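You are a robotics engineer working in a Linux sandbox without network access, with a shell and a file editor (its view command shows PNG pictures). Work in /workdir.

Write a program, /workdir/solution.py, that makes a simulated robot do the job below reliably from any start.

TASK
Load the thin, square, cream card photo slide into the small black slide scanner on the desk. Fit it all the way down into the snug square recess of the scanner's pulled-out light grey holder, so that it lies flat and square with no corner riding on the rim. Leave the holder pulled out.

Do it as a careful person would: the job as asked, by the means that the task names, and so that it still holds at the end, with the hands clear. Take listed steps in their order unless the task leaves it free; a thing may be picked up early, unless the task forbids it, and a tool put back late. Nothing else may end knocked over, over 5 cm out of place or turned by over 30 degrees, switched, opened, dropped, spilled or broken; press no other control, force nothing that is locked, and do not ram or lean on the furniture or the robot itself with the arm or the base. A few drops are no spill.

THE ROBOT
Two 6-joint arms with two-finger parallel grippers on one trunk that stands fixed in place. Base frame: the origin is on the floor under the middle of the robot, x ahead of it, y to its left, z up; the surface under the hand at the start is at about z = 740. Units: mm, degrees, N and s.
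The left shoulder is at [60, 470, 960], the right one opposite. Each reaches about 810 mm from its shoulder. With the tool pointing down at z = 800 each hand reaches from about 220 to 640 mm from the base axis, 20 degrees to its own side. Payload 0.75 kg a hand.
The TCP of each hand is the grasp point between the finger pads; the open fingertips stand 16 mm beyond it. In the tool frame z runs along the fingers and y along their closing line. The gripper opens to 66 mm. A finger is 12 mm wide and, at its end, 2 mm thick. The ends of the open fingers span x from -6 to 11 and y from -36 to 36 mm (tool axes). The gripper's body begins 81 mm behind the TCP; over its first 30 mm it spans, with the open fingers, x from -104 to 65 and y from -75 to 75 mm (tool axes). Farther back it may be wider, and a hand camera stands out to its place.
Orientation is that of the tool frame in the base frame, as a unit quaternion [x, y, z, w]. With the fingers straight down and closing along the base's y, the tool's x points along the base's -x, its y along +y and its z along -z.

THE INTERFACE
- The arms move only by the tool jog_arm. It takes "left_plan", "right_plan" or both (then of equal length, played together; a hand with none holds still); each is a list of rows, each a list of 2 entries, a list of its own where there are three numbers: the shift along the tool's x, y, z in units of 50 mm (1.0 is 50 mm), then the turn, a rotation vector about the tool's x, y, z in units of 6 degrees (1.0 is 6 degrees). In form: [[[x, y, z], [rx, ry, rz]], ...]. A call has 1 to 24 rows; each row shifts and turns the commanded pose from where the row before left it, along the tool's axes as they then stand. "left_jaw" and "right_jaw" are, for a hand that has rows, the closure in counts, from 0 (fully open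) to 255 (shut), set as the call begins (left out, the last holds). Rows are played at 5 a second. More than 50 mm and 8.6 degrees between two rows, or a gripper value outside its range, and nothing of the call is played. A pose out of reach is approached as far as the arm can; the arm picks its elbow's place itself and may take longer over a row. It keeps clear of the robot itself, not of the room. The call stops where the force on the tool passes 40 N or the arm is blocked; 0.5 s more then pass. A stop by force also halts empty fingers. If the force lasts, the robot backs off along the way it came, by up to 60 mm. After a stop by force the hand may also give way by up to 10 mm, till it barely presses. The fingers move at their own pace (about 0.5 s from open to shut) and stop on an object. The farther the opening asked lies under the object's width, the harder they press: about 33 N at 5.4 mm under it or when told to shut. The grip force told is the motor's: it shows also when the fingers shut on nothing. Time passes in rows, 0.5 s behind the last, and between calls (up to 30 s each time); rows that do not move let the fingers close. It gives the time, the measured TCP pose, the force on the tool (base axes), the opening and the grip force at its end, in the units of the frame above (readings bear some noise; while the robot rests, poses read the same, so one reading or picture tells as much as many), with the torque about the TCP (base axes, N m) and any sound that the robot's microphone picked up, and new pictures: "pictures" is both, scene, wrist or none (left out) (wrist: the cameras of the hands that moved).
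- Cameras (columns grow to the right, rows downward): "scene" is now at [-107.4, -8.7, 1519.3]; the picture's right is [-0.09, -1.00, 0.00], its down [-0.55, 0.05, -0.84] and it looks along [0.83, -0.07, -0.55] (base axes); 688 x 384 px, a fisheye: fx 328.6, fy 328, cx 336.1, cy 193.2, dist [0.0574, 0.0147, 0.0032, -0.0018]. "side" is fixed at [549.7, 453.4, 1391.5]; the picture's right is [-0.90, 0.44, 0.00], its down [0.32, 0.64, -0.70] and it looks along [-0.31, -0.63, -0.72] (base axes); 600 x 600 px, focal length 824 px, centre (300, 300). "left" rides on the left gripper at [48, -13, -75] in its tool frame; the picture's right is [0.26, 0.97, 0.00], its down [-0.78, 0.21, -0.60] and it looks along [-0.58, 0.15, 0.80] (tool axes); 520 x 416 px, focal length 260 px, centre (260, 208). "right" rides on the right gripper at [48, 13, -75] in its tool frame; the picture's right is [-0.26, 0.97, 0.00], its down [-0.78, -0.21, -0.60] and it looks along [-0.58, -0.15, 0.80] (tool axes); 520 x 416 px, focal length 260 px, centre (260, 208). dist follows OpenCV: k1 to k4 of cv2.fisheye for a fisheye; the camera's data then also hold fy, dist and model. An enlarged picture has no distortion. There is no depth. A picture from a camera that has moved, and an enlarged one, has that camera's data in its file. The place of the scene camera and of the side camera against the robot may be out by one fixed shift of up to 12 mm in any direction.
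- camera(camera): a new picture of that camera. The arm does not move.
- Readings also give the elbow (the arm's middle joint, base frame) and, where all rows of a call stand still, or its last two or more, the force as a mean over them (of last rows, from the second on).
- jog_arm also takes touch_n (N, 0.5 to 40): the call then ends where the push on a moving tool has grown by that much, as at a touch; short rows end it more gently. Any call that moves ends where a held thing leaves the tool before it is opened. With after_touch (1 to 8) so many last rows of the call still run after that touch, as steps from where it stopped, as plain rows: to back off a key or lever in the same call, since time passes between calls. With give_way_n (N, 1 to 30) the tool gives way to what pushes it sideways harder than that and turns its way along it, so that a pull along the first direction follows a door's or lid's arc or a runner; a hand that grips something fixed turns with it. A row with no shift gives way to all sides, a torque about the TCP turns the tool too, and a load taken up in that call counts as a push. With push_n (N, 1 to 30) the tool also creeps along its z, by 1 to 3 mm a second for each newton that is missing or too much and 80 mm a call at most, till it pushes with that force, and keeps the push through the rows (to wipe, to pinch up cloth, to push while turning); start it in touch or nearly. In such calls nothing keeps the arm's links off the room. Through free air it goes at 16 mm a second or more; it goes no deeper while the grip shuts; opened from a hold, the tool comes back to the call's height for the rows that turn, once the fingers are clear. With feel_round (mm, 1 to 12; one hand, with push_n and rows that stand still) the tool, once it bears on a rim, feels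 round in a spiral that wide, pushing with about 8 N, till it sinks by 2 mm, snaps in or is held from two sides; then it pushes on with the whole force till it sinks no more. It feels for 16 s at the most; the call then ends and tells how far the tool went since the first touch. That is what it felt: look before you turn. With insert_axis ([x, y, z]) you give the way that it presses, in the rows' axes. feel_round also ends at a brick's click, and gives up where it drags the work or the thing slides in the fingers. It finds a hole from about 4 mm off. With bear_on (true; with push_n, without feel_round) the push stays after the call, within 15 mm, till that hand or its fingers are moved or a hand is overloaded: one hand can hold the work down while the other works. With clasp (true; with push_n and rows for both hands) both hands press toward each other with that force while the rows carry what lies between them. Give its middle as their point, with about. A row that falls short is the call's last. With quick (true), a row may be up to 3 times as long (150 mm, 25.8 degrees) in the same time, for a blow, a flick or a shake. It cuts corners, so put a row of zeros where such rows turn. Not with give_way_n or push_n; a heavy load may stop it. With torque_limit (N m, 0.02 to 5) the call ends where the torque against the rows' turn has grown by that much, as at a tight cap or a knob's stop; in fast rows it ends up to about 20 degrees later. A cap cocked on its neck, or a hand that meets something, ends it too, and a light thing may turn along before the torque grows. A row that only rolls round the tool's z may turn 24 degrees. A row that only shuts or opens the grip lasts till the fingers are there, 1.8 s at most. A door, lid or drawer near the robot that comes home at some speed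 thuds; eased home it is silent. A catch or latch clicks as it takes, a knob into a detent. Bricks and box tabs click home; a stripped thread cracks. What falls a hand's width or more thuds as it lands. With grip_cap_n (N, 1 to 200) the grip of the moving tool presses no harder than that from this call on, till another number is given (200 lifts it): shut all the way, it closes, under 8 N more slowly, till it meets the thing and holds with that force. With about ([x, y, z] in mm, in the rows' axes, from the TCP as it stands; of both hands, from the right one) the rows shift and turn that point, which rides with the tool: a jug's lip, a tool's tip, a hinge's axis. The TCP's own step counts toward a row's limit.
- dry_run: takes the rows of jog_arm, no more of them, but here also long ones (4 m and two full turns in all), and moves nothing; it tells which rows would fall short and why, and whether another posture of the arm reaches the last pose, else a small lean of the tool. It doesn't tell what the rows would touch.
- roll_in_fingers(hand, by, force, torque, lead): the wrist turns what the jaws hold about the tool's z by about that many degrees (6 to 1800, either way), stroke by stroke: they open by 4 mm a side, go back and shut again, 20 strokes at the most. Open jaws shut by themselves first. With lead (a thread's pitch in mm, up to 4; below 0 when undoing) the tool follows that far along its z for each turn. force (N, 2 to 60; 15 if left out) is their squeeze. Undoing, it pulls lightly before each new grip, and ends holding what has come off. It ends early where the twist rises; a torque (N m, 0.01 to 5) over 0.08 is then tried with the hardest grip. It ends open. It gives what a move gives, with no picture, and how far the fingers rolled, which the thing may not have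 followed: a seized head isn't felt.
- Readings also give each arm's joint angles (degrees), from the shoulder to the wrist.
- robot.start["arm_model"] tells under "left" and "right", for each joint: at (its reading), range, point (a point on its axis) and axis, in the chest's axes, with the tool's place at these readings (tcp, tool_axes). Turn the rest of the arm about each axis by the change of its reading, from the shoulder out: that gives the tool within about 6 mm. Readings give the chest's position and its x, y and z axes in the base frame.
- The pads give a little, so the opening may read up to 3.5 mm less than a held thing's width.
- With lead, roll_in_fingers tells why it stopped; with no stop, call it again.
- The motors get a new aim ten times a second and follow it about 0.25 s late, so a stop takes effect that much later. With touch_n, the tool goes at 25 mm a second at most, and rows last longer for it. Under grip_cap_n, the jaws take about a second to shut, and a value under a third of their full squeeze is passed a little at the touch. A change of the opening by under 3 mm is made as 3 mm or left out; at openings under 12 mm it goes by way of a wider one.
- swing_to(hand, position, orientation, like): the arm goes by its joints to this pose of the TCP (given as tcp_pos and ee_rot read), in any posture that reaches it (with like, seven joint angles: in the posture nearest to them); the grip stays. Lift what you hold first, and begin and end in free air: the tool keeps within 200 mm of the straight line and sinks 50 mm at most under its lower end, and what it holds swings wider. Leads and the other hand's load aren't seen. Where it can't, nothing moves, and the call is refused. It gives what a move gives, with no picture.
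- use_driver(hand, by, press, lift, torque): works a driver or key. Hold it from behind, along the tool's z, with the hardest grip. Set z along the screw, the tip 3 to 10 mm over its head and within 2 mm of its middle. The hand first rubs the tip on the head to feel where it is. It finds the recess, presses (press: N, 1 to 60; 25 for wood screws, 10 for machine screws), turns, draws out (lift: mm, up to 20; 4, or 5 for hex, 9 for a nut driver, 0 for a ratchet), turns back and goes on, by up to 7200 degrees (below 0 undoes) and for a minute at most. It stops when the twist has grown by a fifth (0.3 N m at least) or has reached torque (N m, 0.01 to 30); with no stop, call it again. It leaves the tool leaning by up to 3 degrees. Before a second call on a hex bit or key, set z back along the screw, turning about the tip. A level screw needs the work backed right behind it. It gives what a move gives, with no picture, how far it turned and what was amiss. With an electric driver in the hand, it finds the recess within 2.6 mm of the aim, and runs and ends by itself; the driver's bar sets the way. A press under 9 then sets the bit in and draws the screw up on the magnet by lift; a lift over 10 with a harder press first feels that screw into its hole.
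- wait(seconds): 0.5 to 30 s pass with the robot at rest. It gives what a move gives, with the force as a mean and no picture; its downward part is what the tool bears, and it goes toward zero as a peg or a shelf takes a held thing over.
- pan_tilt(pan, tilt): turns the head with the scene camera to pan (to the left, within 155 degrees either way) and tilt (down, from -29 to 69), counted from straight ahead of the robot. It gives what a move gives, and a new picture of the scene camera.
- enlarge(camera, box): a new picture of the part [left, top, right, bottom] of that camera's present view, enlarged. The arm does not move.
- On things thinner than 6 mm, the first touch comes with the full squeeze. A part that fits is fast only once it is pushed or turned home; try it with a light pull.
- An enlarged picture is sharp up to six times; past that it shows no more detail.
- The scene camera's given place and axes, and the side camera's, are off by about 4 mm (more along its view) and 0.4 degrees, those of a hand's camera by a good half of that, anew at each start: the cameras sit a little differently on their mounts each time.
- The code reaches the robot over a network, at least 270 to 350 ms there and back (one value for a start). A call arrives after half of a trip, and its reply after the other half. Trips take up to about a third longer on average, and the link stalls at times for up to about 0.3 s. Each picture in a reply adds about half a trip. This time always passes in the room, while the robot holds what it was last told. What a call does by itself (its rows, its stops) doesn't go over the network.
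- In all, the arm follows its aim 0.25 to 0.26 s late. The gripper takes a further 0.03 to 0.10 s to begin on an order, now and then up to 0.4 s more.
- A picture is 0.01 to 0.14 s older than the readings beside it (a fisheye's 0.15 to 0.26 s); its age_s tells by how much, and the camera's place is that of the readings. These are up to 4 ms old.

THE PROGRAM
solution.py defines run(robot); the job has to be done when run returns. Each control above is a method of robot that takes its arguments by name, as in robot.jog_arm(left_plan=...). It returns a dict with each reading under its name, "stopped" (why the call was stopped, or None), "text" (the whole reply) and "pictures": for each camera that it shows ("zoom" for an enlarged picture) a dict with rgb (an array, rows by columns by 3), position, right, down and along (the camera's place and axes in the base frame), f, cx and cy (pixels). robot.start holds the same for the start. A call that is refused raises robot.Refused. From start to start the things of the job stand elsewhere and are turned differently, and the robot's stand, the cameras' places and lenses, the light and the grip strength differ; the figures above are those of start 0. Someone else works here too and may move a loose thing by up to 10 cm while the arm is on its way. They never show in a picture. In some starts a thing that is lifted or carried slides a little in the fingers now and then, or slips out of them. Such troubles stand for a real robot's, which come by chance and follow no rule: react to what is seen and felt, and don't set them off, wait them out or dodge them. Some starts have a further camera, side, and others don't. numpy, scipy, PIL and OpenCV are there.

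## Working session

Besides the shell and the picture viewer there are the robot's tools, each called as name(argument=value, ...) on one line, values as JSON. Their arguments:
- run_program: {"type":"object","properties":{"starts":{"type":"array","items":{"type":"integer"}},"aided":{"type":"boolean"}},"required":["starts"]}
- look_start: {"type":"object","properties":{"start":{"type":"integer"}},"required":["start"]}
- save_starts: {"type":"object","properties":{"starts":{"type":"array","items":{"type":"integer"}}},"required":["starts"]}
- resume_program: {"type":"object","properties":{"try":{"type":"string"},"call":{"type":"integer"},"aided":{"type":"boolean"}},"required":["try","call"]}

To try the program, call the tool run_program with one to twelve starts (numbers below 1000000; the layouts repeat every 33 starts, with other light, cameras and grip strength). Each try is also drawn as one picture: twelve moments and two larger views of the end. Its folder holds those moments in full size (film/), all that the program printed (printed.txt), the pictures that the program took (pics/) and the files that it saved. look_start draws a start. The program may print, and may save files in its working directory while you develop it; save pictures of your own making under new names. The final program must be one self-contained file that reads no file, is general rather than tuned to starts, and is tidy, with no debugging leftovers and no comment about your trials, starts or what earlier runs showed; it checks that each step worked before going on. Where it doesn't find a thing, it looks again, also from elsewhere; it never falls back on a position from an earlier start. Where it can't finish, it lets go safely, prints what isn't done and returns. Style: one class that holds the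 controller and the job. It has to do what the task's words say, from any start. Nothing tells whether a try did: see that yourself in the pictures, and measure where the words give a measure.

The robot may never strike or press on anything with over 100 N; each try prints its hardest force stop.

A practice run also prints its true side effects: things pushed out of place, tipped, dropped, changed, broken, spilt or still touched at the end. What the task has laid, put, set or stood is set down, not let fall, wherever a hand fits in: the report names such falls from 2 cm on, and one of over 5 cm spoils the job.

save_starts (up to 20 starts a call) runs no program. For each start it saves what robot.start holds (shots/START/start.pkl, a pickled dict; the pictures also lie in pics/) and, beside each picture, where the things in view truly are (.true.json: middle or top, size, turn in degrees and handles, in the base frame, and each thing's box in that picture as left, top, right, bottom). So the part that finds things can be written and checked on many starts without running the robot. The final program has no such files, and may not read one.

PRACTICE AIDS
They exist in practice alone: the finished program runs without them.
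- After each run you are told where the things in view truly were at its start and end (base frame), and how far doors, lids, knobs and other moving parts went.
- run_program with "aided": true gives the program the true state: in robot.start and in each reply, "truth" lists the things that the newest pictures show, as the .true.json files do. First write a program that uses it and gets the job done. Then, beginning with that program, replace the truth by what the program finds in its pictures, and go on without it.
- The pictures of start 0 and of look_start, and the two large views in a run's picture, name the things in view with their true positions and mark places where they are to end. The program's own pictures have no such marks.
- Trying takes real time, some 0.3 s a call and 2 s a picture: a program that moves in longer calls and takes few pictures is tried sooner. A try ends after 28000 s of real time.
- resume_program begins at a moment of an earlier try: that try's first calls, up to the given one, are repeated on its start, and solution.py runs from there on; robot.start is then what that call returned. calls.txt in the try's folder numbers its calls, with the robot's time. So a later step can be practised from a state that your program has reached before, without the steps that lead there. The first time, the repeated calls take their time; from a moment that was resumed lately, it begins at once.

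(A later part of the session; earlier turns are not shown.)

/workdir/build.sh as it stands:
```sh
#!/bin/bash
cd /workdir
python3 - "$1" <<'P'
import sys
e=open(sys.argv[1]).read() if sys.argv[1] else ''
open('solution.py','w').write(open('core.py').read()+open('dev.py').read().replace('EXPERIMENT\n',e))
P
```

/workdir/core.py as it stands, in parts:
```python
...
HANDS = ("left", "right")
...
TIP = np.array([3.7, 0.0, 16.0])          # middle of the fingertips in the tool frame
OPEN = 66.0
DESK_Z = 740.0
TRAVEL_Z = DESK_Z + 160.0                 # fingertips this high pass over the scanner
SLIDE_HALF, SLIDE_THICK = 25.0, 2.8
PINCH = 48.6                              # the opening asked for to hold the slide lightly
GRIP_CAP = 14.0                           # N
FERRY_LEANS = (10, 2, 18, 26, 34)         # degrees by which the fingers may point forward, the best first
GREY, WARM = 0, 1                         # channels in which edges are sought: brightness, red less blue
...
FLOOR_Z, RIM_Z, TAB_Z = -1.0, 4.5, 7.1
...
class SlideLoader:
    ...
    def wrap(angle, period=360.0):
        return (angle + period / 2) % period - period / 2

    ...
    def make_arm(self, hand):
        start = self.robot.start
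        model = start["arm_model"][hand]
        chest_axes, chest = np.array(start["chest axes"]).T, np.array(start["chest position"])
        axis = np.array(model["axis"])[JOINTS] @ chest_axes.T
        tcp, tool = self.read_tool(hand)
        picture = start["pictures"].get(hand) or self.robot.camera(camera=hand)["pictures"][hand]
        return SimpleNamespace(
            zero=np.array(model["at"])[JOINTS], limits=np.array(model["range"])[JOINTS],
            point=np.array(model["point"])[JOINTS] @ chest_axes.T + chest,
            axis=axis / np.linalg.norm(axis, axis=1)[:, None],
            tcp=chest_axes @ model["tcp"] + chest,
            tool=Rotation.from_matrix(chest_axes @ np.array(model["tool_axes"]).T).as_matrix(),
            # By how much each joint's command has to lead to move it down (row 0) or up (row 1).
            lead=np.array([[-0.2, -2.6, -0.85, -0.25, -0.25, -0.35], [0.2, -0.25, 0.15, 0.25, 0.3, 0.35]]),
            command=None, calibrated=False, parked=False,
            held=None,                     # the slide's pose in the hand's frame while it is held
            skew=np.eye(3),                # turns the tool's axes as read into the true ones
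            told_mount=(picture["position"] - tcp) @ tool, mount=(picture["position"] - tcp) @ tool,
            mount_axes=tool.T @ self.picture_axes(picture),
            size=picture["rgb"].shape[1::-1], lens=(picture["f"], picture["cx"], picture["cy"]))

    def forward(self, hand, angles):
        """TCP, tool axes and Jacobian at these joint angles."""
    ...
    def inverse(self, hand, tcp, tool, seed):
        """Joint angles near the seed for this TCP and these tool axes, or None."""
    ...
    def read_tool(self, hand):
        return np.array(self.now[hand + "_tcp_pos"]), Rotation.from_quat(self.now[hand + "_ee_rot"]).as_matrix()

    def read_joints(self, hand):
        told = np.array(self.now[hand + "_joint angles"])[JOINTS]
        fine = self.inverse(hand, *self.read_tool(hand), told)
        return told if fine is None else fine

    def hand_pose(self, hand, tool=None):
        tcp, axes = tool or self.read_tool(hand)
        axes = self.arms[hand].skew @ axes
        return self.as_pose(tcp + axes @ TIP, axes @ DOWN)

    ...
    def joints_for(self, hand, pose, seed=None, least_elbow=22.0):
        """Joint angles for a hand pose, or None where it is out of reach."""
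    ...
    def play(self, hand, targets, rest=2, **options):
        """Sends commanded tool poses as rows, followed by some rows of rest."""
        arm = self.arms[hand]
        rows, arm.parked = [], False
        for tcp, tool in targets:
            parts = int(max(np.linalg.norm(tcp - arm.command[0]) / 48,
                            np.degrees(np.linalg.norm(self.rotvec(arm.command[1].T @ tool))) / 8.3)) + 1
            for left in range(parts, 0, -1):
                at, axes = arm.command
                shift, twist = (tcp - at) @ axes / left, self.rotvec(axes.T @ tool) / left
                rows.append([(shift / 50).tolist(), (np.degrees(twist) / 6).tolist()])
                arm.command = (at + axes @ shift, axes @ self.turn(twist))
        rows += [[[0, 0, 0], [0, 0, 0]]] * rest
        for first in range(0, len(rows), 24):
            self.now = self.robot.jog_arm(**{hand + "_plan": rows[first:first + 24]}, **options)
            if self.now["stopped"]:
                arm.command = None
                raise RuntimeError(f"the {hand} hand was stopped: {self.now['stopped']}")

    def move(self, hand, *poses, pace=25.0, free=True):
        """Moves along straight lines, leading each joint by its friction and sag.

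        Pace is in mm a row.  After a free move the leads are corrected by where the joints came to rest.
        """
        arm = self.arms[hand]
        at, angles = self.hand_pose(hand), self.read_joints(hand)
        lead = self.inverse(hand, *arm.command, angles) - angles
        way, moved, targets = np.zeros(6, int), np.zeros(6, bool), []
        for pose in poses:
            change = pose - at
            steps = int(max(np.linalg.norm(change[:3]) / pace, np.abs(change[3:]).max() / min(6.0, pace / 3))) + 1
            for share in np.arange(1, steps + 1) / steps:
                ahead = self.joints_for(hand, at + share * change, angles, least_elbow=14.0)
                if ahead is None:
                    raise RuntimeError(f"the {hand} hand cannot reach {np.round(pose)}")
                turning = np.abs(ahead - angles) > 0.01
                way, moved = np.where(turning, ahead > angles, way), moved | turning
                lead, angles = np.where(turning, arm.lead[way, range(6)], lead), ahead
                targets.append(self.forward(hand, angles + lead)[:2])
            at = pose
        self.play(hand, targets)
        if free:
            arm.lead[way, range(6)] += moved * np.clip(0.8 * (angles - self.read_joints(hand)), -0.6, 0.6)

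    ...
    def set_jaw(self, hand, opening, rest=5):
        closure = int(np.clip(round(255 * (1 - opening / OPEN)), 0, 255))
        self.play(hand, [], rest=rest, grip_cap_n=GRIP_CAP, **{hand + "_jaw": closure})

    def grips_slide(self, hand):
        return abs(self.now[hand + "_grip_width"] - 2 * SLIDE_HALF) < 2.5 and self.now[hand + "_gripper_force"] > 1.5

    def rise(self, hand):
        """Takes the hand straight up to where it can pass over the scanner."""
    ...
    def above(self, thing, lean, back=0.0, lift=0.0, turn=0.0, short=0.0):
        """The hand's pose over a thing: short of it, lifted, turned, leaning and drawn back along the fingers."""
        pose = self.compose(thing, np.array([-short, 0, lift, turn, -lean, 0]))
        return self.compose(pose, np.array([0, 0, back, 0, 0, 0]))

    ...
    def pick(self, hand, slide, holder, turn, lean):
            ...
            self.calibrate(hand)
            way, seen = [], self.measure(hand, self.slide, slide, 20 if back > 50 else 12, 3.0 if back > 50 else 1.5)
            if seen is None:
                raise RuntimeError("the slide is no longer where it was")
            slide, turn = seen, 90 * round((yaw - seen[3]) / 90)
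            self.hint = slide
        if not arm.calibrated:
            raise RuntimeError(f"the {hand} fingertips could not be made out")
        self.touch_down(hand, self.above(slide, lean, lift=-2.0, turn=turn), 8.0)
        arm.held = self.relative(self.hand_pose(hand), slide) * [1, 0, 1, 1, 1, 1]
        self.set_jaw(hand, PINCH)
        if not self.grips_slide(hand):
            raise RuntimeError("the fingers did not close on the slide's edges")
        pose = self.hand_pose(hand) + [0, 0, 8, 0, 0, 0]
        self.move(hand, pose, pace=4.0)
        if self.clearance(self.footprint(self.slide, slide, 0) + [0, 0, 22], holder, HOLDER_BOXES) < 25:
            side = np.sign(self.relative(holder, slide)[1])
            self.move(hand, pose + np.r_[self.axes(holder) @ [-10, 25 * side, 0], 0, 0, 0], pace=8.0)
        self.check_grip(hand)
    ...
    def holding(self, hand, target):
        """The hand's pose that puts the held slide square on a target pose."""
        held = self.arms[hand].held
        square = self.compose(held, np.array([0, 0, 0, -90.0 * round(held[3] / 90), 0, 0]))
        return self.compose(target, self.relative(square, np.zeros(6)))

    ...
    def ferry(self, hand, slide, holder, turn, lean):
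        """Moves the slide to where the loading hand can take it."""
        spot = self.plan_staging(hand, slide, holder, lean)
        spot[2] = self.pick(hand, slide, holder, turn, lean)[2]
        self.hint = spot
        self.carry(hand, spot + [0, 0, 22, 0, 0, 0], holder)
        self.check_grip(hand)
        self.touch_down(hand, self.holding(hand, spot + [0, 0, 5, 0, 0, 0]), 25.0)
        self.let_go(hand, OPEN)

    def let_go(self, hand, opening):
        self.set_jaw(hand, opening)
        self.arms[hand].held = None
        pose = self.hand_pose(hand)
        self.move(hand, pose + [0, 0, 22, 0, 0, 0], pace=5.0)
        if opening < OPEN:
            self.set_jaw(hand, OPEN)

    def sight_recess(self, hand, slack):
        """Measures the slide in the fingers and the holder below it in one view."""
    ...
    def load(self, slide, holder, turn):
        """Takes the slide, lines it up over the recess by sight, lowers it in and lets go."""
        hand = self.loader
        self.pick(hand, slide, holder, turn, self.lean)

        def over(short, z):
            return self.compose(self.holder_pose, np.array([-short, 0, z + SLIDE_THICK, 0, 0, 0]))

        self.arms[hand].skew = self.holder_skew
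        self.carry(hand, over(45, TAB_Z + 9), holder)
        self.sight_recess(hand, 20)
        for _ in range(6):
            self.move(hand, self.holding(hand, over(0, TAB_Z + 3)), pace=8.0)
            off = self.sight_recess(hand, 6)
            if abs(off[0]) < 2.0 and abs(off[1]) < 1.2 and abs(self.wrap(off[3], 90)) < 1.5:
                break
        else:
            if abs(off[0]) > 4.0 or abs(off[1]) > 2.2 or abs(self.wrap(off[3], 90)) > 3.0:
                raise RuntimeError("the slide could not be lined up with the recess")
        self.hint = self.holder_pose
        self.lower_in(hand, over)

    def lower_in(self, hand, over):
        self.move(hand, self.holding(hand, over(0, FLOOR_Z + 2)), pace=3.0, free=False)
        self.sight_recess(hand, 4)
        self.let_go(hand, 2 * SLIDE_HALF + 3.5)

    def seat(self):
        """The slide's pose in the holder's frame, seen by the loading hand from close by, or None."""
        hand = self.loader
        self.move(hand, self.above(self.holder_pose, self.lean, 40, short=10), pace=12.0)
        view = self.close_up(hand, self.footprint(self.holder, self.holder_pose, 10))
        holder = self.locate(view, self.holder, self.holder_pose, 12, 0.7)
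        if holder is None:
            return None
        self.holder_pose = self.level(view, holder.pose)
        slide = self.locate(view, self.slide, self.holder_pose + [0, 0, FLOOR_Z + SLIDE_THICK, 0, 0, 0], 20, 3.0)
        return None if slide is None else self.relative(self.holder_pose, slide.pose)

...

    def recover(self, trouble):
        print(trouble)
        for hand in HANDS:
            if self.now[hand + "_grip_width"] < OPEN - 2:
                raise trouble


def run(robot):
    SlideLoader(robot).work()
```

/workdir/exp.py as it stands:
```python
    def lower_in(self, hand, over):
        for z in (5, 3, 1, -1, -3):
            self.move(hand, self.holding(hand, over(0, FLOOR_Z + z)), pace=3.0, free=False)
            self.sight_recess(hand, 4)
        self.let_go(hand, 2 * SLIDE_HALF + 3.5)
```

View /workdir/pics/a.png

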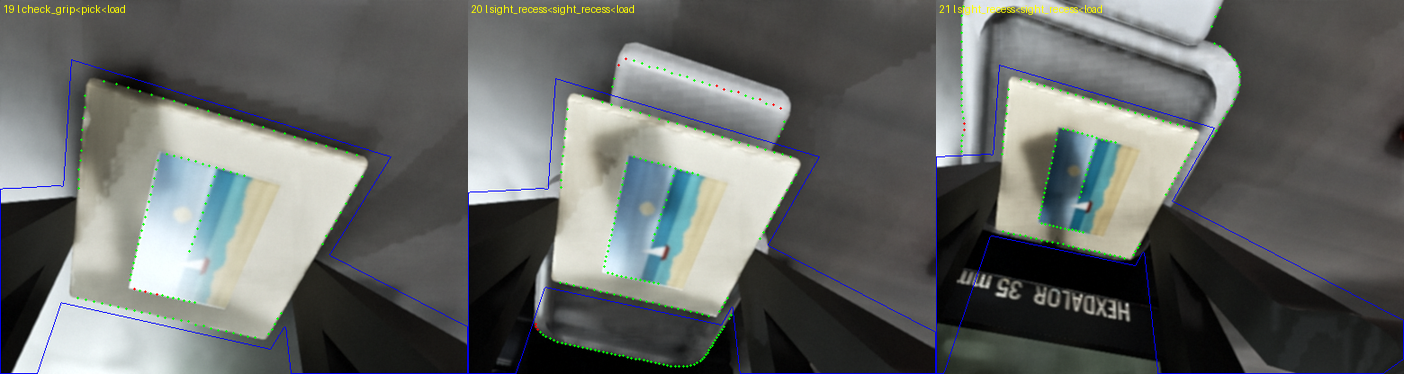

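```bash
cd /workdir && cat > an_id.py <<'P'
import pickle,numpy as np
np.set_printoptions(precision=2,suppress=True,linewidth=200)
A=[dict(d,s=s) for s in (0,12,13) for d in pickle.load(open(f'runs/014_start{s}/id.pkl','rb'))]
for j in range(6):
  for sg in (-1,1):
    S=[d for d in A if sg*(d['q'][j]-d['q0'][j])>0.3]
    if not S: continue
    y=np.array([(d['cmd']-d['q'])[j] for d in S])
    out=f'j{j} {sg:+d} n{len(S)} mean {y.mean():.2f} sd {y.std():.2f} |'
    for nm,f in (('lever',lambda d:[1,d['J'][2,j]/1000]),('r',lambda d:[1,d['J'][2,1]/1000]),('both',lambda d:[1,d['J'][2,1]/1000,d['J'][2,2]/1000])):
        X=np.array([f(d) for d in S]); c=np.linalg.lstsq(X,y,rcond=None)[0]; res=y-X@c
        out+=f' {nm} {c} sd {res.std():.2f}'
    print(out)
    print('      by arm', [f"{np.mean([r for r,d in zip(res,S) if d['s']==s and d['hand']==h]):.2f}" for s in (0,12,13) for h in ('left','right')],
      'by r', [f"{np.mean([v for v,d in zip(y,S) if d['r']==r] or [np.nan]):.2f}" for r in (300,400,480,540,590)])
P
python3 an_id.py 2>/dev/null
```

```text
j0 -1 n49 mean -0.11 sd 0.16 | lever [-0.11  0.  ] sd 0.16 r [-0.11 -0.  ] sd 0.16 both [ 0.   -0.25  0.8 ] sd 0.16
      by arm ['-0.01', '-0.10', '0.02', '0.07', '-0.01', '-0.00'] by r ['-0.11', '-0.08', '-0.16', '-0.11', '-0.10']
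j0 +1 n44 mean 0.11 sd 0.12 | lever [0.11 0.  ] sd 0.12 r [ 0.02 -0.19] sd 0.12 both [ 0.86 -2.27  6.38] sd 0.11
      by arm ['0.04', '-0.01', '-0.05', '0.01', '0.05', '0.01'] by r ['0.07', '0.11', '0.14', '0.09', '0.16']
j1 -1 n108 mean -2.45 sd 0.48 | lever [-0.25  4.72] sd 0.14 r [-0.25  4.72] sd 0.14 both [-0.88  5.99 -4.22] sd 0.14
      by arm ['-0.06', '0.06', '0.01', '-0.00', '-0.03', '0.03'] by r ['-1.62', '-2.11', '-2.49', '-2.77', '-2.96']
j1 +1 n93 mean -0.20 sd 0.21 | lever [0.45 1.46] sd 0.15 r [0.45 1.46] sd 0.15 both [ 0.    2.72 -3.7 ] sd 0.14
      by arm ['0.01', '0.03', '0.02', '-0.08', '-0.02', '0.05'] by r ['0.01', '-0.14', '-0.20', '-0.33', '-0.44']
j2 -1 n90 mean -0.68 sd 0.24 | lever [-0.77 -0.31] sd 0.24 r [-0.73 -0.1 ] sd 0.24 both [-0.75 -0.05 -0.15] sd 0.24
      by arm ['0.00', '-0.06', '-0.07', '0.10', '-0.09', '0.11'] by r ['-0.69', '-0.70', '-0.67', '-0.69', '-0.67']
j2 +1 n114 mean 0.09 sd 0.25 | lever [0.52 1.55] sd 0.24 r [0.32 0.51] sd 0.25 both [ 0.71 -0.55  3.12] sd 0.24
      by arm ['-0.03', '-0.01', '-0.01', '0.08', '0.09', '-0.11'] by r ['0.15', '0.12', '0.14', '0.12', '-0.05']
j3 -1 n110 mean -0.22 sd 0.27 | lever [-0.32 -5.26] sd 0.27 r [-0.39 -0.38] sd 0.27 both [-0.61  0.23 -1.79] sd 0.27
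      by arm ['-0.10', '0.09', '0.06', '0.00', '-0.02', '-0.02'] by r ['-0.30', '-0.21', '-0.19', '-0.18', '-0.19']
j3 +1 n83 mean 0.02 sd 0.27 | lever [0.03 0.47] sd 0.27 r [0.08 0.13] sd 0.27 both [ 1.31 -2.32  8.23] sd 0.26
      by arm ['0.07', '0.03', '0.08', '-0.05', '-0.06', '-0.06'] by r ['0.05', '-0.00', '0.02', '0.06', '-0.03']
j4 -1 n120 mean -0.26 sd 0.28 | lever [-0.21  1.31] sd 0.28 r [-0.12  0.31] sd 0.28 both [-1.34  3.66 -9.87] sd 0.28
      by arm ['-0.02', '0.06', '-0.03', '-0.00', '-0.11', '0.10'] by r ['-0.17', '-0.28', '-0.31', '-0.29', '-0.26']
j4 +1 n90 mean 0.10 sd 0.26 | lever [ 0.01 -2.12] sd 0.26 r [0.43 0.72] sd 0.25 both [ 0.42  0.73 -0.03] sd 0.25
      by arm ['0.04', '-0.02', '-0.01', '-0.03', '0.06', '-0.04'] by r ['0.21', '0.12', '0.11', '0.05', '-0.01']
j5 -1 n90 mean -0.15 sd 0.39 | lever [   -0.14 -7611.72] sd 0.38 r [-0.19 -0.09] sd 0.39 both [ -2.44   4.48 -15.17] sd 0.37
      by arm ['-0.21', '0.04', '-0.09', '0.12', '0.07', '0.08'] by r ['-0.15', '-0.13', '-0.19', '-0.16', '-0.13']
j5 +1 n117 mean 0.21 sd 0.38 | lever [   0.21 1676.11] sd 0.38 r [0.43 0.49] sd 0.37 both [0.52 0.26 0.67] sd 0.37
      by arm ['0.11', '-0.11', '-0.08', '0.04', '0.07', '-0.03'] by r ['0.33', '0.22', '0.18', '0.14', '0.20']
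```

```bash
cd /workdir && cat > an_id2.py <<'P'
import pickle,numpy as np
np.set_printoptions(precision=2,suppress=True,linewidth=220)
D={s:pickle.load(open(f'runs/014_start{s}/id.pkl','rb')) for s in (0,12,13)}
for j in (0,2,5):
    print('joint',j)
    for k in list(range(7,21)):
        print(f"want d {D[0][k]['want'][j]-D[0][k-1]['want'][j]:6.2f} q {D[0][k]['q'][j]:7.2f}", ' | '.join(f"dq {D[s][k]['q'][j]-D[s][k]['q0'][j]:5.2f} lead {D[s][k]['cmd'][j]-D[s][k]['q'][j]:5.2f} err {D[s][k]['q'][j]-D[s][k]['want'][j]:5.2f}" for s in D))
P
python3 an_id2.py
```

```text
joint 0
want d  -2.25 q   39.67 dq -0.18 lead -0.09 err -0.11 | dq -0.38 lead  0.03 err -0.23 | dq -0.13 lead -0.15 err -0.05
want d   0.00 q   39.84 dq  0.17 lead  0.15 err  0.05 | dq  0.31 lead  0.13 err  0.07 | dq  0.19 lead  0.06 err  0.14
want d  -0.00 q   39.69 dq -0.15 lead -0.10 err -0.10 | dq -0.32 lead  0.05 err -0.25 | dq -0.39 lead  0.05 err -0.25
want d   3.63 q   43.63 dq  3.95 lead -0.02 err  0.22 | dq  3.83 lead  0.25 err -0.05 | dq  4.00 lead  0.08 err  0.12
want d  -3.63 q   39.84 dq -3.80 lead -0.25 err  0.05 | dq -3.76 lead -0.02 err -0.18 | dq -3.72 lead -0.23 err  0.03
want d   0.00 q   39.80 dq -0.03 lead -0.21 err  0.01 | dq -0.02 lead  0.40 err -0.20 | dq -0.22 lead -0.02 err -0.18
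want d   0.21 q   40.20 dq  0.39 lead -0.00 err  0.20 | dq  0.12 lead  0.49 err -0.29 | dq  0.26 lead  0.33 err -0.13
want d  -1.08 q   38.87 dq -0.17 lead -0.16 err -0.04 | dq -0.15 lead -0.20 err -0.00 | dq -0.20 lead -0.08 err -0.12
want d   0.00 q   38.94 dq  0.06 lead  0.18 err  0.02 | dq -0.08 lead -0.12 err -0.08 | dq  0.14 lead  0.18 err  0.02
want d  -0.00 q   38.92 dq -0.02 lead  0.18 err  0.00 | dq  0.04 lead  0.25 err -0.05 | dq  0.02 lead  0.14 err  0.04
want d   2.91 q   41.85 dq  2.93 lead  0.18 err  0.02 | dq  2.98 lead  0.17 err  0.03 | dq  3.07 lead -0.01 err  0.21
want d  -2.91 q   39.01 dq -2.83 lead -0.29 err  0.09 | dq -3.08 lead -0.06 err -0.14 | dq -3.28 lead -0.03 err -0.17
want d   0.00 q   38.89 dq -0.13 lead -0.17 err -0.03 | dq  0.19 lead  0.16 err  0.04 | dq  0.29 lead  0.08 err  0.12
want d   0.14 q   39.05 dq  0.16 lead  0.21 err -0.01 | dq  0.11 lead  0.18 err  0.02 | dq  0.05 lead  0.05 err  0.03
joint 2
want d -23.86 q  117.91 dq  0.18 lead  0.28 err -0.13 | dq  0.47 lead  0.20 err -0.05 | dq  0.82 lead  0.19 err -0.04
want d  -0.71 q  117.41 dq -0.50 lead -0.93 err  0.08 | dq -1.18 lead -0.33 err -0.52 | dq -0.96 lead -0.55 err -0.30
want d   0.31 q  117.72 dq  0.31 lead  0.07 err  0.08 | dq  0.97 lead  0.01 err  0.14 | dq  0.64 lead  0.12 err  0.03
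want d   4.05 q  121.87 dq  4.15 lead -0.02 err  0.17 | dq  3.71 lead  0.35 err -0.20 | dq  4.23 lead -0.06 err  0.21
want d  -4.05 q  117.50 dq -4.37 lead -0.70 err -0.15 | dq -3.83 lead -0.87 err  0.02 | dq -4.56 lead -0.55 err -0.30
want d  -1.12 q  116.20 dq -1.30 lead -0.52 err -0.33 | dq -1.52 lead -0.46 err -0.39 | dq -1.10 lead -0.56 err -0.29
want d   4.16 q  120.44 dq  4.24 lead  0.40 err -0.25 | dq  4.71 lead -0.02 err  0.17 | dq  4.77 lead -0.17 err  0.32
want d -22.74 q   98.15 dq  0.64 lead -0.05 err  0.20 | dq  0.95 lead -0.36 err  0.51 | dq  0.41 lead  0.23 err -0.08
want d  -0.68 q   97.23 dq -0.92 lead -0.81 err -0.04 | dq -1.13 lead -0.90 err  0.05 | dq -0.98 lead -0.47 err -0.38
want d   0.30 q   97.37 dq  0.14 lead  0.35 err -0.20 | dq  0.19 lead  0.21 err -0.06 | dq  1.05 lead -0.22 err  0.37
want d   4.84 q  102.48 dq  5.10 lead  0.08 err  0.07 | dq  4.78 lead  0.27 err -0.12 | dq  4.53 lead  0.08 err  0.07
want d  -4.84 q   97.79 dq -4.69 lead -1.07 err  0.22 | dq -4.99 lead -0.58 err -0.27 | dq -4.95 lead -0.81 err -0.04
want d  -1.08 q   96.14 dq -1.65 lead -0.50 err -0.35 | dq -1.03 lead -0.62 err -0.23 | dq -1.00 lead -0.88 err  0.03
want d   4.72 q  101.26 dq  5.12 lead  0.10 err  0.05 | dq  4.82 lead  0.28 err -0.13 | dq  5.03 lead -0.19 err  0.34
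joint 5
want d  -5.45 q   54.16 dq  3.53 lead  0.15 err  0.20 | dq  2.51 lead  0.81 err -0.46 | dq  3.70 lead  0.02 err  0.33
want d  -1.82 q   51.87 dq -2.29 lead -0.09 err -0.26 | dq -2.01 lead  0.30 err -0.65 | dq -2.24 lead -0.27 err -0.08
want d   0.70 q   53.04 dq  1.18 lead  0.14 err  0.21 | dq  1.13 lead  0.57 err -0.22 | dq  0.61 lead  0.51 err -0.16
want d   5.18 q   59.05 dq  6.00 lead -0.69 err  1.04 | dq  5.50 lead  0.25 err  0.10 | dq  6.05 lead -0.36 err  0.71
want d  -5.18 q   52.74 dq -6.31 lead -0.26 err -0.09 | dq -5.61 lead -0.02 err -0.33 | dq -5.84 lead -0.39 err  0.04
want d  -2.05 q   50.64 dq -2.10 lead -0.21 err -0.14 | dq -2.68 lead  0.60 err -0.95 | dq -2.40 lead -0.04 err -0.31
want d   2.08 q   53.27 dq  2.63 lead -0.06 err  0.41 | dq  2.24 lead  1.15 err -0.80 | dq  2.04 lead  0.70 err -0.35
want d  -4.08 q   49.10 dq  2.01 lead  0.02 err  0.33 | dq  2.39 lead -0.64 err  0.99 | dq  1.88 lead  0.24 err  0.11
want d  -1.04 q   47.65 dq -1.45 lead -0.27 err -0.08 | dq -1.99 lead -0.39 err  0.04 | dq -1.24 lead -0.26 err -0.09
want d   0.41 q   48.15 dq  0.50 lead  0.34 err  0.01 | dq  0.48 lead  0.23 err  0.12 | dq  1.03 lead -0.18 err  0.53
want d   4.15 q   52.36 dq  4.21 lead  0.27 err  0.08 | dq  3.86 lead  0.52 err -0.17 | dq  4.44 lead -0.47 err  0.82
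want d  -4.15 q   48.32 dq -4.05 lead -0.53 err  0.18 | dq -4.19 lead -0.14 err -0.21 | dq -5.48 lead  0.16 err -0.51
want d  -1.23 q   46.61 dq -1.70 lead -0.05 err -0.30 | dq -1.42 lead  0.05 err -0.40 | dq -0.76 lead -0.30 err -0.05
want d   1.49 q   48.47 dq  1.86 lead  0.28 err  0.07 | dq  1.51 lead  0.73 err -0.38 | dq  1.57 lead  0.31 err  0.04
```

```bash
cd /workdir && python3 - <<'P'
s=open('core.py').read()
def rep(a,b,n=1):
    global s
    assert s.count(a)>=1,a
    s=s.replace(a,b)
def between(a,b,new):
    global s
    i=s.index(a); j=s.index(b,i); s=s[:i]+new+s[j:]
rep("PINCH = 48.6                              # the opening asked for to hold the slide lightly\nGRIP_CAP = 14.0                           # N\n",
    "SQUEEZE = 14.0                            # N, light enough for the slide's card mount\n")
rep("grip_cap_n=GRIP_CAP","grip_cap_n=SQUEEZE")
rep("OPEN = 66.0\n",'''OPEN = 66.0
# Degrees by which a joint's command has to lead, against friction and sag, to turn it down (row 0) or up (row 1).
LEAD = np.array([[-0.11, -0.25, -0.68, -0.2, -0.26, -0.18], [0.11, 0.45, 0.09, 0.05, 0.1, 0.2]])
SHOULDER_LEAD = np.array([4.72e-3, 1.46e-3])    # what each mm of reach takes off the shoulder's lead
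''')
between("            # By how much each joint's command has to lead","            command=None,","")
between("    def move(self, hand, *poses","    def grips_slide",'''    def leads(self, hand, angles):
        leads = LEAD.copy()
        leads[:, 1] -= SHOULDER_LEAD * abs(self.forward(hand, angles)[2][2, 1])
        return leads

    def move(self, hand, *poses, pace=25.0):
        """Moves along straight lines at a pace in mm a row, leading each joint by its friction and sag."""
        at, angles = self.hand_pose(hand), self.read_joints(hand)
        lead = self.inverse(hand, *self.arms[hand].command, angles) - angles
        targets = []
        for pose in poses:
            change = np.r_[pose[:3] - at[:3], self.wrap(pose[3:] - at[3:])]
            steps = int(max(np.linalg.norm(change[:3]) / pace, np.abs(change[3:]).max() / min(6.0, pace / 3))) + 1
            for share in np.arange(1, steps + 1) / steps:
                ahead = self.joints_for(hand, at + share * change, angles, least_elbow=14.0)
                if ahead is None:
                    raise RuntimeError(f"the {hand} hand cannot reach {np.round(pose)}")
                down, up = self.leads(hand, ahead)
                lead, angles = np.select([ahead < angles - 0.01, ahead > angles + 0.01], [down, up], lead), ahead
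                targets.append(self.forward(hand, angles + lead)[:2])
            at = pose
        self.play(hand, targets)

    def touch_down(self, hand, pose, doubt):
        """Lowers the hand until the soft arm stays behind on what it should meet at a pose, within a doubt (mm)."""
        aim = pose - [0, 0, 4.0, 0, 0, 0]
        self.move(hand, aim, pace=4.0)
        while self.hand_pose(hand)[2] - aim[2] < 3.0:
            aim[2] -= 3.0
            if aim[2] < pose[2] - doubt - 4.0:
                raise RuntimeError(f"the {hand} hand met nothing where it should have")
            tcp, tool = self.arms[hand].command
            self.play(hand, [(tcp - [0, 0, 3.0], tool)])

    def set_jaw(self, hand, opening, rest=5):
        """Works the jaws, with the arm told to stay where it is so that it does not bear on anything."""
        angles = self.read_joints(hand)
        here = self.forward(hand, angles + self.leads(hand, angles).mean(axis=0))[:2]
        closure = int(np.clip(round(255 * (1 - opening / OPEN)), 0, 255))
        self.play(hand, [here], rest=rest, grip_cap_n=SQUEEZE, **{hand + "_jaw": closure})

''')
rep("                arm.command = None\n","                arm.command = self.read_tool(hand)\n")
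rep("self.touch_down(hand, self.above(slide, lean, lift=-2.0, turn=turn), 8.0)","self.touch_down(hand, self.above(slide, lean, lift=-1.0, turn=turn), 8.0)")
rep("self.set_jaw(hand, PINCH)","self.set_jaw(hand, 0, rest=7)")
rep("self.touch_down(hand, self.holding(hand, spot + [0, 0, 5, 0, 0, 0]), 25.0)","self.touch_down(hand, self.holding(hand, spot + [0, 0, 2, 0, 0, 0]), 20.0)")
rep(", pace=3.0, free=False)",", pace=3.0)")
between("        for _ in range(6):\n            self.move(hand, self.holding(hand, over(0, TAB_Z + 3))","        self.hint = self.holder_pose\n",'''        self.move(hand, self.holding(hand, over(0, TAB_Z + 4)), pace=8.0)
        self.sight_recess(hand, 6)
''')
between("    def recover(self, trouble):","def run(robot):",'''    def recover(self, trouble):
        print(trouble)
        for hand in HANDS:
            if self.grips_slide(hand):
                raise trouble
            self.arms[hand].held = None
            self.rise(hand)
            if self.now[hand + "_grip_width"] < OPEN - 2:
                self.set_jaw(hand, OPEN)


''')
rep("self.above(self.holder_pose, self.lean, 40, short=10)","self.above(self.holder_pose, self.lean, 35, short=30)")
open('core.py','w').write(s)
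open('exp.py','w').write('''    def lower_in(self, hand, over):
        for z in (6, 3, 0, -3, -6):
            self.move(hand, self.holding(hand, over(0, FLOOR_Z + z)), pace=3.0)
            self.sight_recess(hand, 4)
        self.let_go(hand, 2 * SLIDE_HALF + 3.5)
''')
P
./build.sh exp.py
```

```text
(no output)
```

run_program(starts=[0,12,13], aided=true)

```text
start 0: the program ran to its end; ended at 97 s after 63 calls; force stops 0; side effects: none; picture: runs/015_start0/film.png
truly, at the start (base frame, mm): beach slide middle [343.0, -118.0, 741.0], turned 150.0 degrees; slide scanner holder well top [480.0, 100.0, 762.0], turned -90.0 degrees; slide scanner power button middle [570.0, 130.0, 851.0], slid to -0.0 (shut 0.0, open 3.0); slide scanner scan button middle [570.0, 70.0, 851.0], slid to -0.0 (shut 0.0, open 3.0); slide scanner holder middle [462.0, 100.0, 764.0], slid to 85.0 (shut 0.0, open 85.0); wireless memory key middle [430.0, 218.0, 747.0], turned -90.0 degrees; slide scanner middle [575.0, 100.0, 795.0], turned -90.0 degrees
truly, at the end (base frame, mm): beach slide middle [484.0, 100.0, 765.0], turned -180.0 degrees; slide scanner holder well top [480.0, 100.0, 762.0], turned -90.0 degrees; wireless memory key middle [430.0, 218.0, 747.0], turned -90.0 degrees; slide scanner power button middle [570.0, 130.0, 851.0], slid to -0.0 (shut 0.0, open 3.0); slide scanner holder middle [462.0, 100.0, 764.0], slid to 85.0 (shut 0.0, open 85.0); slide scanner scan button middle [570.0, 70.0, 851.0], slid to -0.0 (shut 0.0, open 3.0); slide scanner middle [575.0, 100.0, 795.0], turned -90.0 degrees
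truly, parts that move: slide scanner power button slides from 0 (shut) to 3 (open) mm: -0 at the start, -0 to -0 on the way, -0 at the end; slide scanner scan button slides from 0 (shut) to 3 (open) mm: -0 at the start, -0 to -0 on the way, -0 at the end; slide scanner holder slides from 0 (shut) to 85 (open) mm: 85 at the start, 82.3 to 85 on the way, 85 at the end
the slide is no longer where it was
seat [ 3.   0.   3.5  0.4  1.2 -0.1]

start 12: the program ran to its end; ended at 53 s after 35 calls; force stops 0; side effects: none; picture: runs/015_start12/film.png
truly, at the start (base frame, mm): beach slide middle [264.0, -21.0, 741.0], turned 119.0 degrees; slide scanner holder well top [430.0, 50.0, 762.0], turned -90.0 degrees; slide scanner power button middle [520.0, 80.0, 851.0], slid to -0.0 (shut 0.0, open 3.0); slide scanner scan button middle [520.0, 20.0, 851.0], slid to -0.0 (shut 0.0, open 3.0); slide scanner holder middle [412.0, 50.0, 764.0], slid to 85.0 (shut 0.0, open 85.0); slide scanner middle [525.0, 50.0, 795.0], turned -90.0 degrees; wireless memory key middle [250.0, 250.0, 747.0], turned -90.0 degrees; slide scanner cord middle [661.0, 141.0, 784.0]; slide scanner plug middle [720.0, 200.0, 753.0], turned -90.0 degrees
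truly, at the end (base frame, mm): beach slide middle [232.0, -86.0, 741.0], turned 116.0 degrees; slide scanner holder well top [430.0, 50.0, 762.0], turned -90.0 degrees; slide scanner holder middle [412.0, 50.0, 764.0], slid to 85.0 (shut 0.0, open 85.0); slide scanner scan button middle [520.0, 20.0, 851.0], slid to -0.0 (shut 0.0, open 3.0); slide scanner middle [525.0, 50.0, 795.0], turned -90.0 degrees; slide scanner power button middle [520.0, 80.0, 851.0], slid to -0.0 (shut 0.0, open 3.0); wireless memory key middle [250.0, 250.0, 747.0], turned -90.0 degrees
truly, parts that move: slide scanner power button slides from 0 (shut) to 3 (open) mm: -0 at the start, -0 to -0 on the way, -0 at the end; slide scanner scan button slides from 0 (shut) to 3 (open) mm: -0 at the start, -0 to -0 on the way, -0 at the end; slide scanner holder slides from 0 (shut) to 85 (open) mm: 85 at the start, 85 to 85 on the way, 85 at the end
the slide is no longer where it was
 line 971, in touch_down
    super().touch_down(hand, pose, deepest); self.say('touch', self.hand_pose(hand) - pose, self.now[hand + '_mean force'])
                                                                                            ~~~~~~~~^^^^^^^^^^^^^^^^^^^^^^
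KeyError: 'left_mean force'

start 13: the program ran to its end; ended at 110 s after 67 calls; force stops 0; side effects: none; picture: runs/015_start13/film.png
truly, at the start (base frame, mm): beach slide middle [473.0, -81.0, 741.0], turned -167.0 degrees; slide scanner holder well top [480.0, 100.0, 762.0], turned -90.0 degrees; slide scanner holder middle [462.0, 100.0, 764.0], slid to 85.0 (shut 0.0, open 85.0); slide scanner power button middle [570.0, 130.0, 851.0], slid to -0.0 (shut 0.0, open 3.0); slide scanner scan button middle [570.0, 70.0, 851.0], slid to -0.0 (shut 0.0, open 3.0); slide scanner middle [575.0, 100.0, 795.0], turned -90.0 degrees; wireless memory key middle [596.0, 300.0, 747.0], turned -90.0 degrees; slide scanner cord middle [711.0, 192.0, 784.0]
truly, at the end (base frame, mm): beach slide middle [482.0, 101.0, 765.0], turned -179.0 degrees; slide scanner holder well top [481.0, 100.0, 762.0], turned -90.0 degrees; wireless memory key middle [596.0, 300.0, 747.0], turned -90.0 degrees; slide scanner power button middle [570.0, 130.0, 851.0], slid to -0.0 (shut 0.0, open 3.0); slide scanner holder middle [463.0, 100.0, 764.0], slid to 84.0 (shut 0.0, open 85.0); slide scanner scan button middle [570.0, 70.0, 851.0], slid to -0.0 (shut 0.0, open 3.0); slide scanner middle [575.0, 100.0, 795.0], turned -90.0 degrees
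truly, parts that move: slide scanner holder slides from 0 (shut) to 85 (open) mm: 85 at the start, 78.6 to 85 on the way, 84 at the end; slide scanner power button slides from 0 (shut) to 3 (open) mm: -0 at the start, -0 to -0 on the way, -0 at the end; slide scanner scan button slides from 0 (shut) to 3 (open) mm: -0 at the start, -0 to -0 on the way, -0 at the end
seat [1.3 1.1 3.2 1.3 2.  0.2]
```

```bash
cd /workdir && for s in 0 13; do echo == $s; grep -v 'spot\|plan_grasp\|swing' runs/015_start$s/trace.txt | cut -c1-200 | tail -n 48 | grep -v 'locate holder' | sed 's/seen.*hand/hand/' | tail -n 30; done; grep 'jaw\|touch' runs/015_start*/trace.txt | cut -c1-170; tail -n 12 runs/015_start12/trace.txt | cut -c1-200 | head -3; grep -n 'STOP\|move l' runs/015_start12/trace.txt | tail -3 | cut -c1-250
```

```text
== 0
  59.3 jaw 0 49.2 12.4 ([268.0, -55.0, 742.0], 144.0, 0, [740.0, 743.0])
  61.1 move l [263.9 -60.2 752.1 -32.9 -12.1  -0.3] err [ 0.1 -1.2  1.9 -0.1 -0.3 -0.1] elbow 70
  61.1  [18] locate slide [264.2 -60.6 755.6 -33.3  -0.7  -0.4] d[ 0.2  0.1  0.6 -0.1 -0.6 -0.2] hand [ -0.3  -0.2  -1.2   0.2 -11.6  -0.1]
  66.5 move l [434.7  96.9 780.9   2.9 -11.6  -0.1] err [ 0.3 -0.3  0.2 -0.1 -0.1  0.1] elbow 81
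  66.5  [19] locate slide [435.3  97.  782.5   2.6  -0.3   0.4] d[-0.2 -0.   0.3 -0.  -0.1  0.3] hand [ -0.1  -0.2  -1.4   0.3 -11.5  -0.4]
  66.5 OFF [-45.2  -0.6  19.6  -0.5  -0.2   0.3] F [-10.23, 10.81, 2.65] ([438.0, 100.0, 780.0], 180.0, 0, [779.0, 782.0])
  69.6 move l [480.4  99.7 775.4   3.4 -11.5  -0.4] err [-0.5 -0.2  0.9  0.1 -0.   0. ] elbow 71
  69.6  [20] locate slide [480.4  99.9 777.9   3.6  -0.5  -0. ] d[ 0.1  0.1 -0.2  0.3 -0.4 -0. ] hand [ -0.2  -0.2  -1.2  -0.  -11.1  -0.4]
  69.6 OFF [ 2.4  2.2 14.2  0.5 -0.5 -0.1] F [-14.33, 13.29, 2.96] ([482.0, 102.0, 776.0], -179.0, 0, [774.0, 777.0])
  72.1 move l [477.9  97.2 770.2   3.1 -11.1  -0.4] err [ 0.3 -0.  -0.7  0.2  0.  -0.2] elbow 71
  72.1  [21] locate slide [478.7  97.6 771.    3.1   0.1  -0.3] d[-0.1  0.   0.1 -0.1  0.2 -0.1] hand [ -0.2  -0.3  -1.3   0.1 -11.3  -0.3]
  72.1 OFF [-1.7 -0.1  7.3  0.2  0.2 -0.3] F [-11.39, 11.37, 4.43] ([481.0, 100.0, 768.0], -180.0, 1, [767.0, 770.0])
  74.6 move l [480.3  97.5 767.2   3.  -11.3  -0.3] err [-0.5  0.5 -0.4  0.3  0.2 -0. ] elbow 70
  74.6  [22] locate slide [480.9  98.2 767.8   3.1   0.4   0.2] d[ 0.3 -0.  -0.2  0.   0.2  0.3] hand [ -0.4  -0.3  -1.1   0.2 -11.6  -0.6]
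  74.6 OFF [0.  0.5 4.6 0.2 0.4 0.1] F [-13.75, 11.93, 4.38] ([482.0, 101.0, 766.0], -180.0, 1, [764.0, 768.0])
  77.0 move l [480.5  97.3 763.9   3.1 -11.6  -0.6] err [ 2.  -0.5  1.2  0.1 -0.5 -0.1] elbow 71
  77.0  [23] locate slide [482.9  97.3 766.1   3.   -1.2  -0.1] d[ 0.1  0.   0.   0.  -0.8  0. ] hand [ -0.5  -0.3  -1.1   0.1 -10.8  -0.7]
  77.0 OFF [ 3.9 -0.3  3.6 -0.1 -0.9 -0.3] F [1.8, -0.96, 6.92] ([485.0, 100.0, 764.0], -180.0, 1, [762.0, 766.0])
  79.7 move l [478.3  97.1 760.2   3.2 -10.8  -0.7] err [ 3.  -0.3  4.7 -0.1 -0.6 -0.2] elbow 71
  79.7  [24] locate slide [482.1  97.3 765.9   3.   -1.2  -0.1] d[ 0.   0.   0.   0.1 -0.5  0.1] hand [ -0.5  -0.3  -1.1   0.1 -10.3  -0.8]
  79.7 OFF [ 1.1 -0.3  3.5 -0.1 -0.9 -0.1] F [7.8, -5.65, 9.26] ([484.0, 100.0, 764.0], -180.0, 1, [762.0, 766.0])
  82.4 move l [480.4  97.2 757.1   3.2 -10.3  -0.8] err [ 2.3 -0.3  8.6 -0.1 -0.7 -0.3] elbow 70
  82.4  [25] locate slide [483.5  97.1 766.9   2.9   0.   -0.3] d[ 0.  -0.   0.1 -0.1  0.7 -0.1] hand [ -0.6  -0.3  -1.2   0.2 -11.   -0.7]
  82.4 OFF [ 0.9 -1.   4.5 -0.2  0.  -0.3] F [-11.82, 10.74, 10.73] ([485.0, 100.0, 765.0], -180.0, 1, [763.0, 767.0])
  85.0 jaw 53.5 51.3 0.0 ([486.0, 99.0, 765.0], -180.0, 0, [763.0, 766.0])
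  87.2 move l [483.9  96.8 788.5   3.  -11.1  -1.1] err [ 0.2 -0.5 -0.2  0.  -0.1 -0.1] elbow 70
  89.2 jaw 66.0 66.0 0.0 ([484.0, 100.0, 765.0], -180.0, 0, [763.0, 766.0])
  91.3 move l [445.3  96.  796.7   3.1 -12.   -0. ] err [-1.6 -0.2 -0.9 -0.1  0.2 -0. ] elbow 79
  91.3  [26] locate slide [480.9  99.2 766.3   2.8   1.2  -0.1] d[ 3.   0.2  1.7  0.4  1.2 -0.1] hand [-37.5  -1.5  28.5   0.1 -12.9   0.3]
  91.3 SEAT [ 3.   0.   3.5  0.4  1.2 -0.1] ([484.0, 100.0, 765.0], -180.0, 0, [763.0, 766.0])
== 13
  74.2 jaw 0 49.1 14.2 ([380.0, 8.0, 742.0], -176.0, 0, [740.0, 743.0])
  76.0 move l [377.5   5.6 750.1   6.3 -11.9   0.2] err [-0.9  1.  -1.6 -0.3  0.2  0.3] elbow 65
  76.0  [18] locate slide [377.5   6.8 750.1   5.7   0.3   0.3] d[-0.4  0.   0.6 -0.4  0.1  0.1] hand [ -1.1  -0.1  -1.5   0.3 -11.8   0.2]
  80.1 move l [434.4  98.4 779.4   2.3 -11.8   0.2] err [-0.8  0.3 -1.  -0.2  0.   0.1] elbow 81
  80.1  [19] locate slide [434.4  98.9 779.7   2.2   0.2   0.2] d[ 0.   0.1 -0.1  0.4  0.1  0.1] hand [ -1.1  -0.1  -1.4  -0.1 -11.9   0.1]
  80.1 OFF [-46.5   0.3  17.3   0.1   0.2   0.1] F [14.22, -17.16, -6.56] ([436.0, 101.0, 778.0], -180.0, 1, [776.0, 780.0])
  83.3 move l [479.8 100.1 774.9   2.  -11.9   0.1] err [ 0.1 -0.  -1.2 -0.1  0.3  0.2] elbow 70
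  83.3  [20] locate slide [481.  100.4 774.8   2.1   0.1   0.2] d[ 0.1  0.  -0.2  0.1 -0.2  0. ] hand [ -1.2  -0.2  -1.3  -0.2 -11.7   0.1]
  83.3 OFF [ 2.3  1.9 11.9 -0.1  0.1  0.1] F [-16.14, 15.46, 2.51] ([482.0, 102.0, 773.0], 180.0, 0, [772.0, 775.0])
  85.7 move l [477.6  98.2 769.5   2.1 -11.7   0.1] err [ 0.9  1.1 -1.4 -0.1  0.1  0.1] elbow 70
  85.7  [21] locate slide [479.2  99.7 769.2   2.1   0.1   0.1] d[-0.   0.   0.1 -0.1  0.1 -0. ] hand [ -1.2  -0.2  -1.4  -0.1 -11.8   0.1]
  85.7 OFF [ 0.6  1.1  5.6 -0.1  0.9  0.3] F [0.23, 0.93, 4.78] ([481.0, 101.0, 768.0], 180.0, 1, [766.0, 769.0])
  87.9 move l [477.3  98.3 767.    2.1 -11.8   0.1] err [ 0.2  1.  -0.6  0.1 -0.1 -0.2] elbow 72
  87.9  [22] locate slide [478.5  99.6 767.5   2.4   0.1   0.2] d[ 0.3  0.  -0.3  0.1  0.1  0.3] hand [ -1.5  -0.2  -1.1  -0.1 -11.9  -0.2]
  87.9 OFF [0.2 1.1 3.7 0.4 0.3 0.4] F [15.82, -14.95, -6.05] ([480.0, 101.0, 766.0], -180.0, 1, [764.0, 768.0])
  90.0 move l [476.8  98.3 764.5   1.9 -11.9  -0.2] err [ 1.2  0.6  1.8 -0.  -0.4 -0. ] elbow 72
  90.0  [23] locate slide [479.   99.1 767.    1.9  -0.3   0.1] d[ 0.1  0.  -0.2  0.   0.   0.1] hand [ -1.6  -0.2  -0.9  -0.1 -11.9  -0.3]
  90.0 OFF [ 0.5  0.6  3.4 -0.1 -0.3  0.2] F [17.21, -16.42, -5.78] ([481.0, 101.0, 766.0], 180.0, 2, [763.0, 768.0])
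  92.3 move l [476.8  98.2 761.5   1.8 -11.9  -0.3] err [ 1.9  0.3  3.2 -0.1 -0.6 -0.4] elbow 73
  92.3  [24] locate slide [480.   99.2 765.3   1.7   0.3  -0.4] d[-0.1 -0.   0.1 -0.   0.8 -0.1] hand [ -1.5  -0.2  -1.1  -0.1 -12.7  -0.2]
  92.3 OFF [ 0.   0.2  2.8 -0.8  0.9 -0.3] F [6.15, -7.36, 9.34] ([481.0, 100.0, 764.0], 179.0, 1, [762.0, 767.0])
  95.0 move l [478.3  98.7 757.2   2.4 -12.7  -0.2] err [ 3.9 -0.   6.8  0.1 -0.7 -0.4] elbow 73
  95.0  [25] locate slide [483.4  99.2 765.    2.4  -0.7  -0.3] d[-0.  -0.   0.  -0.1 -0.1  0. ] hand [ -1.5  -0.2  -1.1  -0.1 -12.5  -0.2]
  95.0 OFF [ 0.1 -0.   2.9 -0.7 -0.3 -0.2] F [3.73, -2.04, 10.6] ([485.0, 101.0, 764.0], -180.0, 3, [761.0, 767.0])
  97.7 jaw 53.5 51.1 0.0 ([485.0, 101.0, 764.0], -180.0, 2, [761.0, 766.0])
 100.0 move l [482.6  98.4 786.4   2.4 -13.   -0.5] err [-0.8 -0.7 -0.3  0.1  0.3 -0. ] elbow 73
 102.2 jaw 66.0 65.9 0.1 ([482.0, 101.0, 765.0], -179.0, 0, [763.0, 766.0])
 104.2 move l [446.   97.2 796.3   3.1 -12.   -0. ] err [ 1.7 -1.9 -0.3  0.1 -0.3 -0.3] elbow 79
 104.2  [26] locate slide [480.2 101.1 765.1   3.2   2.    0.2] d[1.3 1.1 1.4 1.3 2.  0.2] hand [-33.5  -3.5  29.7  -0.  -15.1  -0.5]
 104.2 SEAT [1.3 1.1 3.2 1.3 2.  0.2] ([482.0, 101.0, 765.0], -179.0, 0, [763.0, 766.0])
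runs/015_start0/trace.txt:  56.8 touch [-0.8 -1.1  0.4  0.2 -0.2 -0.3] [-7.65, 17.9, 10.15]
runs/015_start0/trace.txt:  59.3 jaw 0 49.2 12.4 ([268.0, -55.0, 742.0], 144.0, 0, [740.0, 743.0])
runs/015_start0/trace.txt:  85.0 jaw 53.5 51.3 0.0 ([486.0, 99.0, 765.0], -180.0, 0, [763.0, 766.0])
runs/015_start0/trace.txt:  89.2 jaw 66.0 66.0 0.0 ([484.0, 100.0, 765.0], -180.0, 0, [763.0, 766.0])
runs/015_start12/trace.txt:    self.touch_down(hand, self.above(slide, lean, lift=-1.0, turn=turn), 8.0)
runs/015_start12/trace.txt:  File "solution.py", line 971, in touch_down
runs/015_start12/trace.txt:    super().touch_down(hand, pose, deepest); self.say('touch', self.hand_pose(hand) - pose, self.now[hand + '_mean force'])
runs/015_start13/trace.txt:  35.1 touch [-0.2  2.  -0.   0.  -0.3  0.2] [-17.77, -15.11, 10.1]
runs/015_start13/trace.txt:  37.6 jaw 0 49.1 14.7 ([473.0, -81.0, 742.0], -167.0, 0, [740.0, 743.0])
runs/015_start13/trace.txt:  47.7 touch [ 0.9  2.3 -1.3 -0.3 -0.1  0.6] [-3.0, -3.36, 9.98]
runs/015_start13/trace.txt:  49.8 jaw 66.0 65.7 0.1 ([380.0, 8.0, 741.0], -176.0, 0, [740.0, 743.0])
runs/015_start13/trace.txt:  71.7 touch [-1.4 -0.6  0.1 -0.1  0.2  0.3] [-14.17, 19.62, 12.14]
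runs/015_start13/trace.txt:  74.2 jaw 0 49.1 14.2 ([380.0, 8.0, 742.0], -176.0, 0, [740.0, 743.0])
runs/015_start13/trace.txt:  97.7 jaw 53.5 51.1 0.0 ([485.0, 101.0, 764.0], -180.0, 2, [761.0, 766.0])
runs/015_start13/trace.txt: 102.2 jaw 66.0 65.9 0.1 ([482.0, 101.0, 765.0], -179.0, 0, [763.0, 766.0])
    ~~~~~~~~~^^^^^^^^^^^^^^^^^^^^^^^^
  File "solution.py", line 857, in load
    self.pick(hand, slide, holder, turn, self.lean)
46:  46.6 move l [227.7 -80.3 784.3 -63.9 -12.   -0. ] err [ 0.7  2.9 13.4  0.1  0.1 -0. ] elbow 68
48:  48.7 move l [230.8 -85.8 756.3 -63.9 -12.   -0. ] err [-1.2  7.8 40.   0.1  0.1  0.1] elbow 68
50:  52.6 move l [232.2 -88.5 738.5 -63.9 -12.    0. ] err [-2.7 10.9 57.9  0.2  0.2  0.2] elbow 68
```

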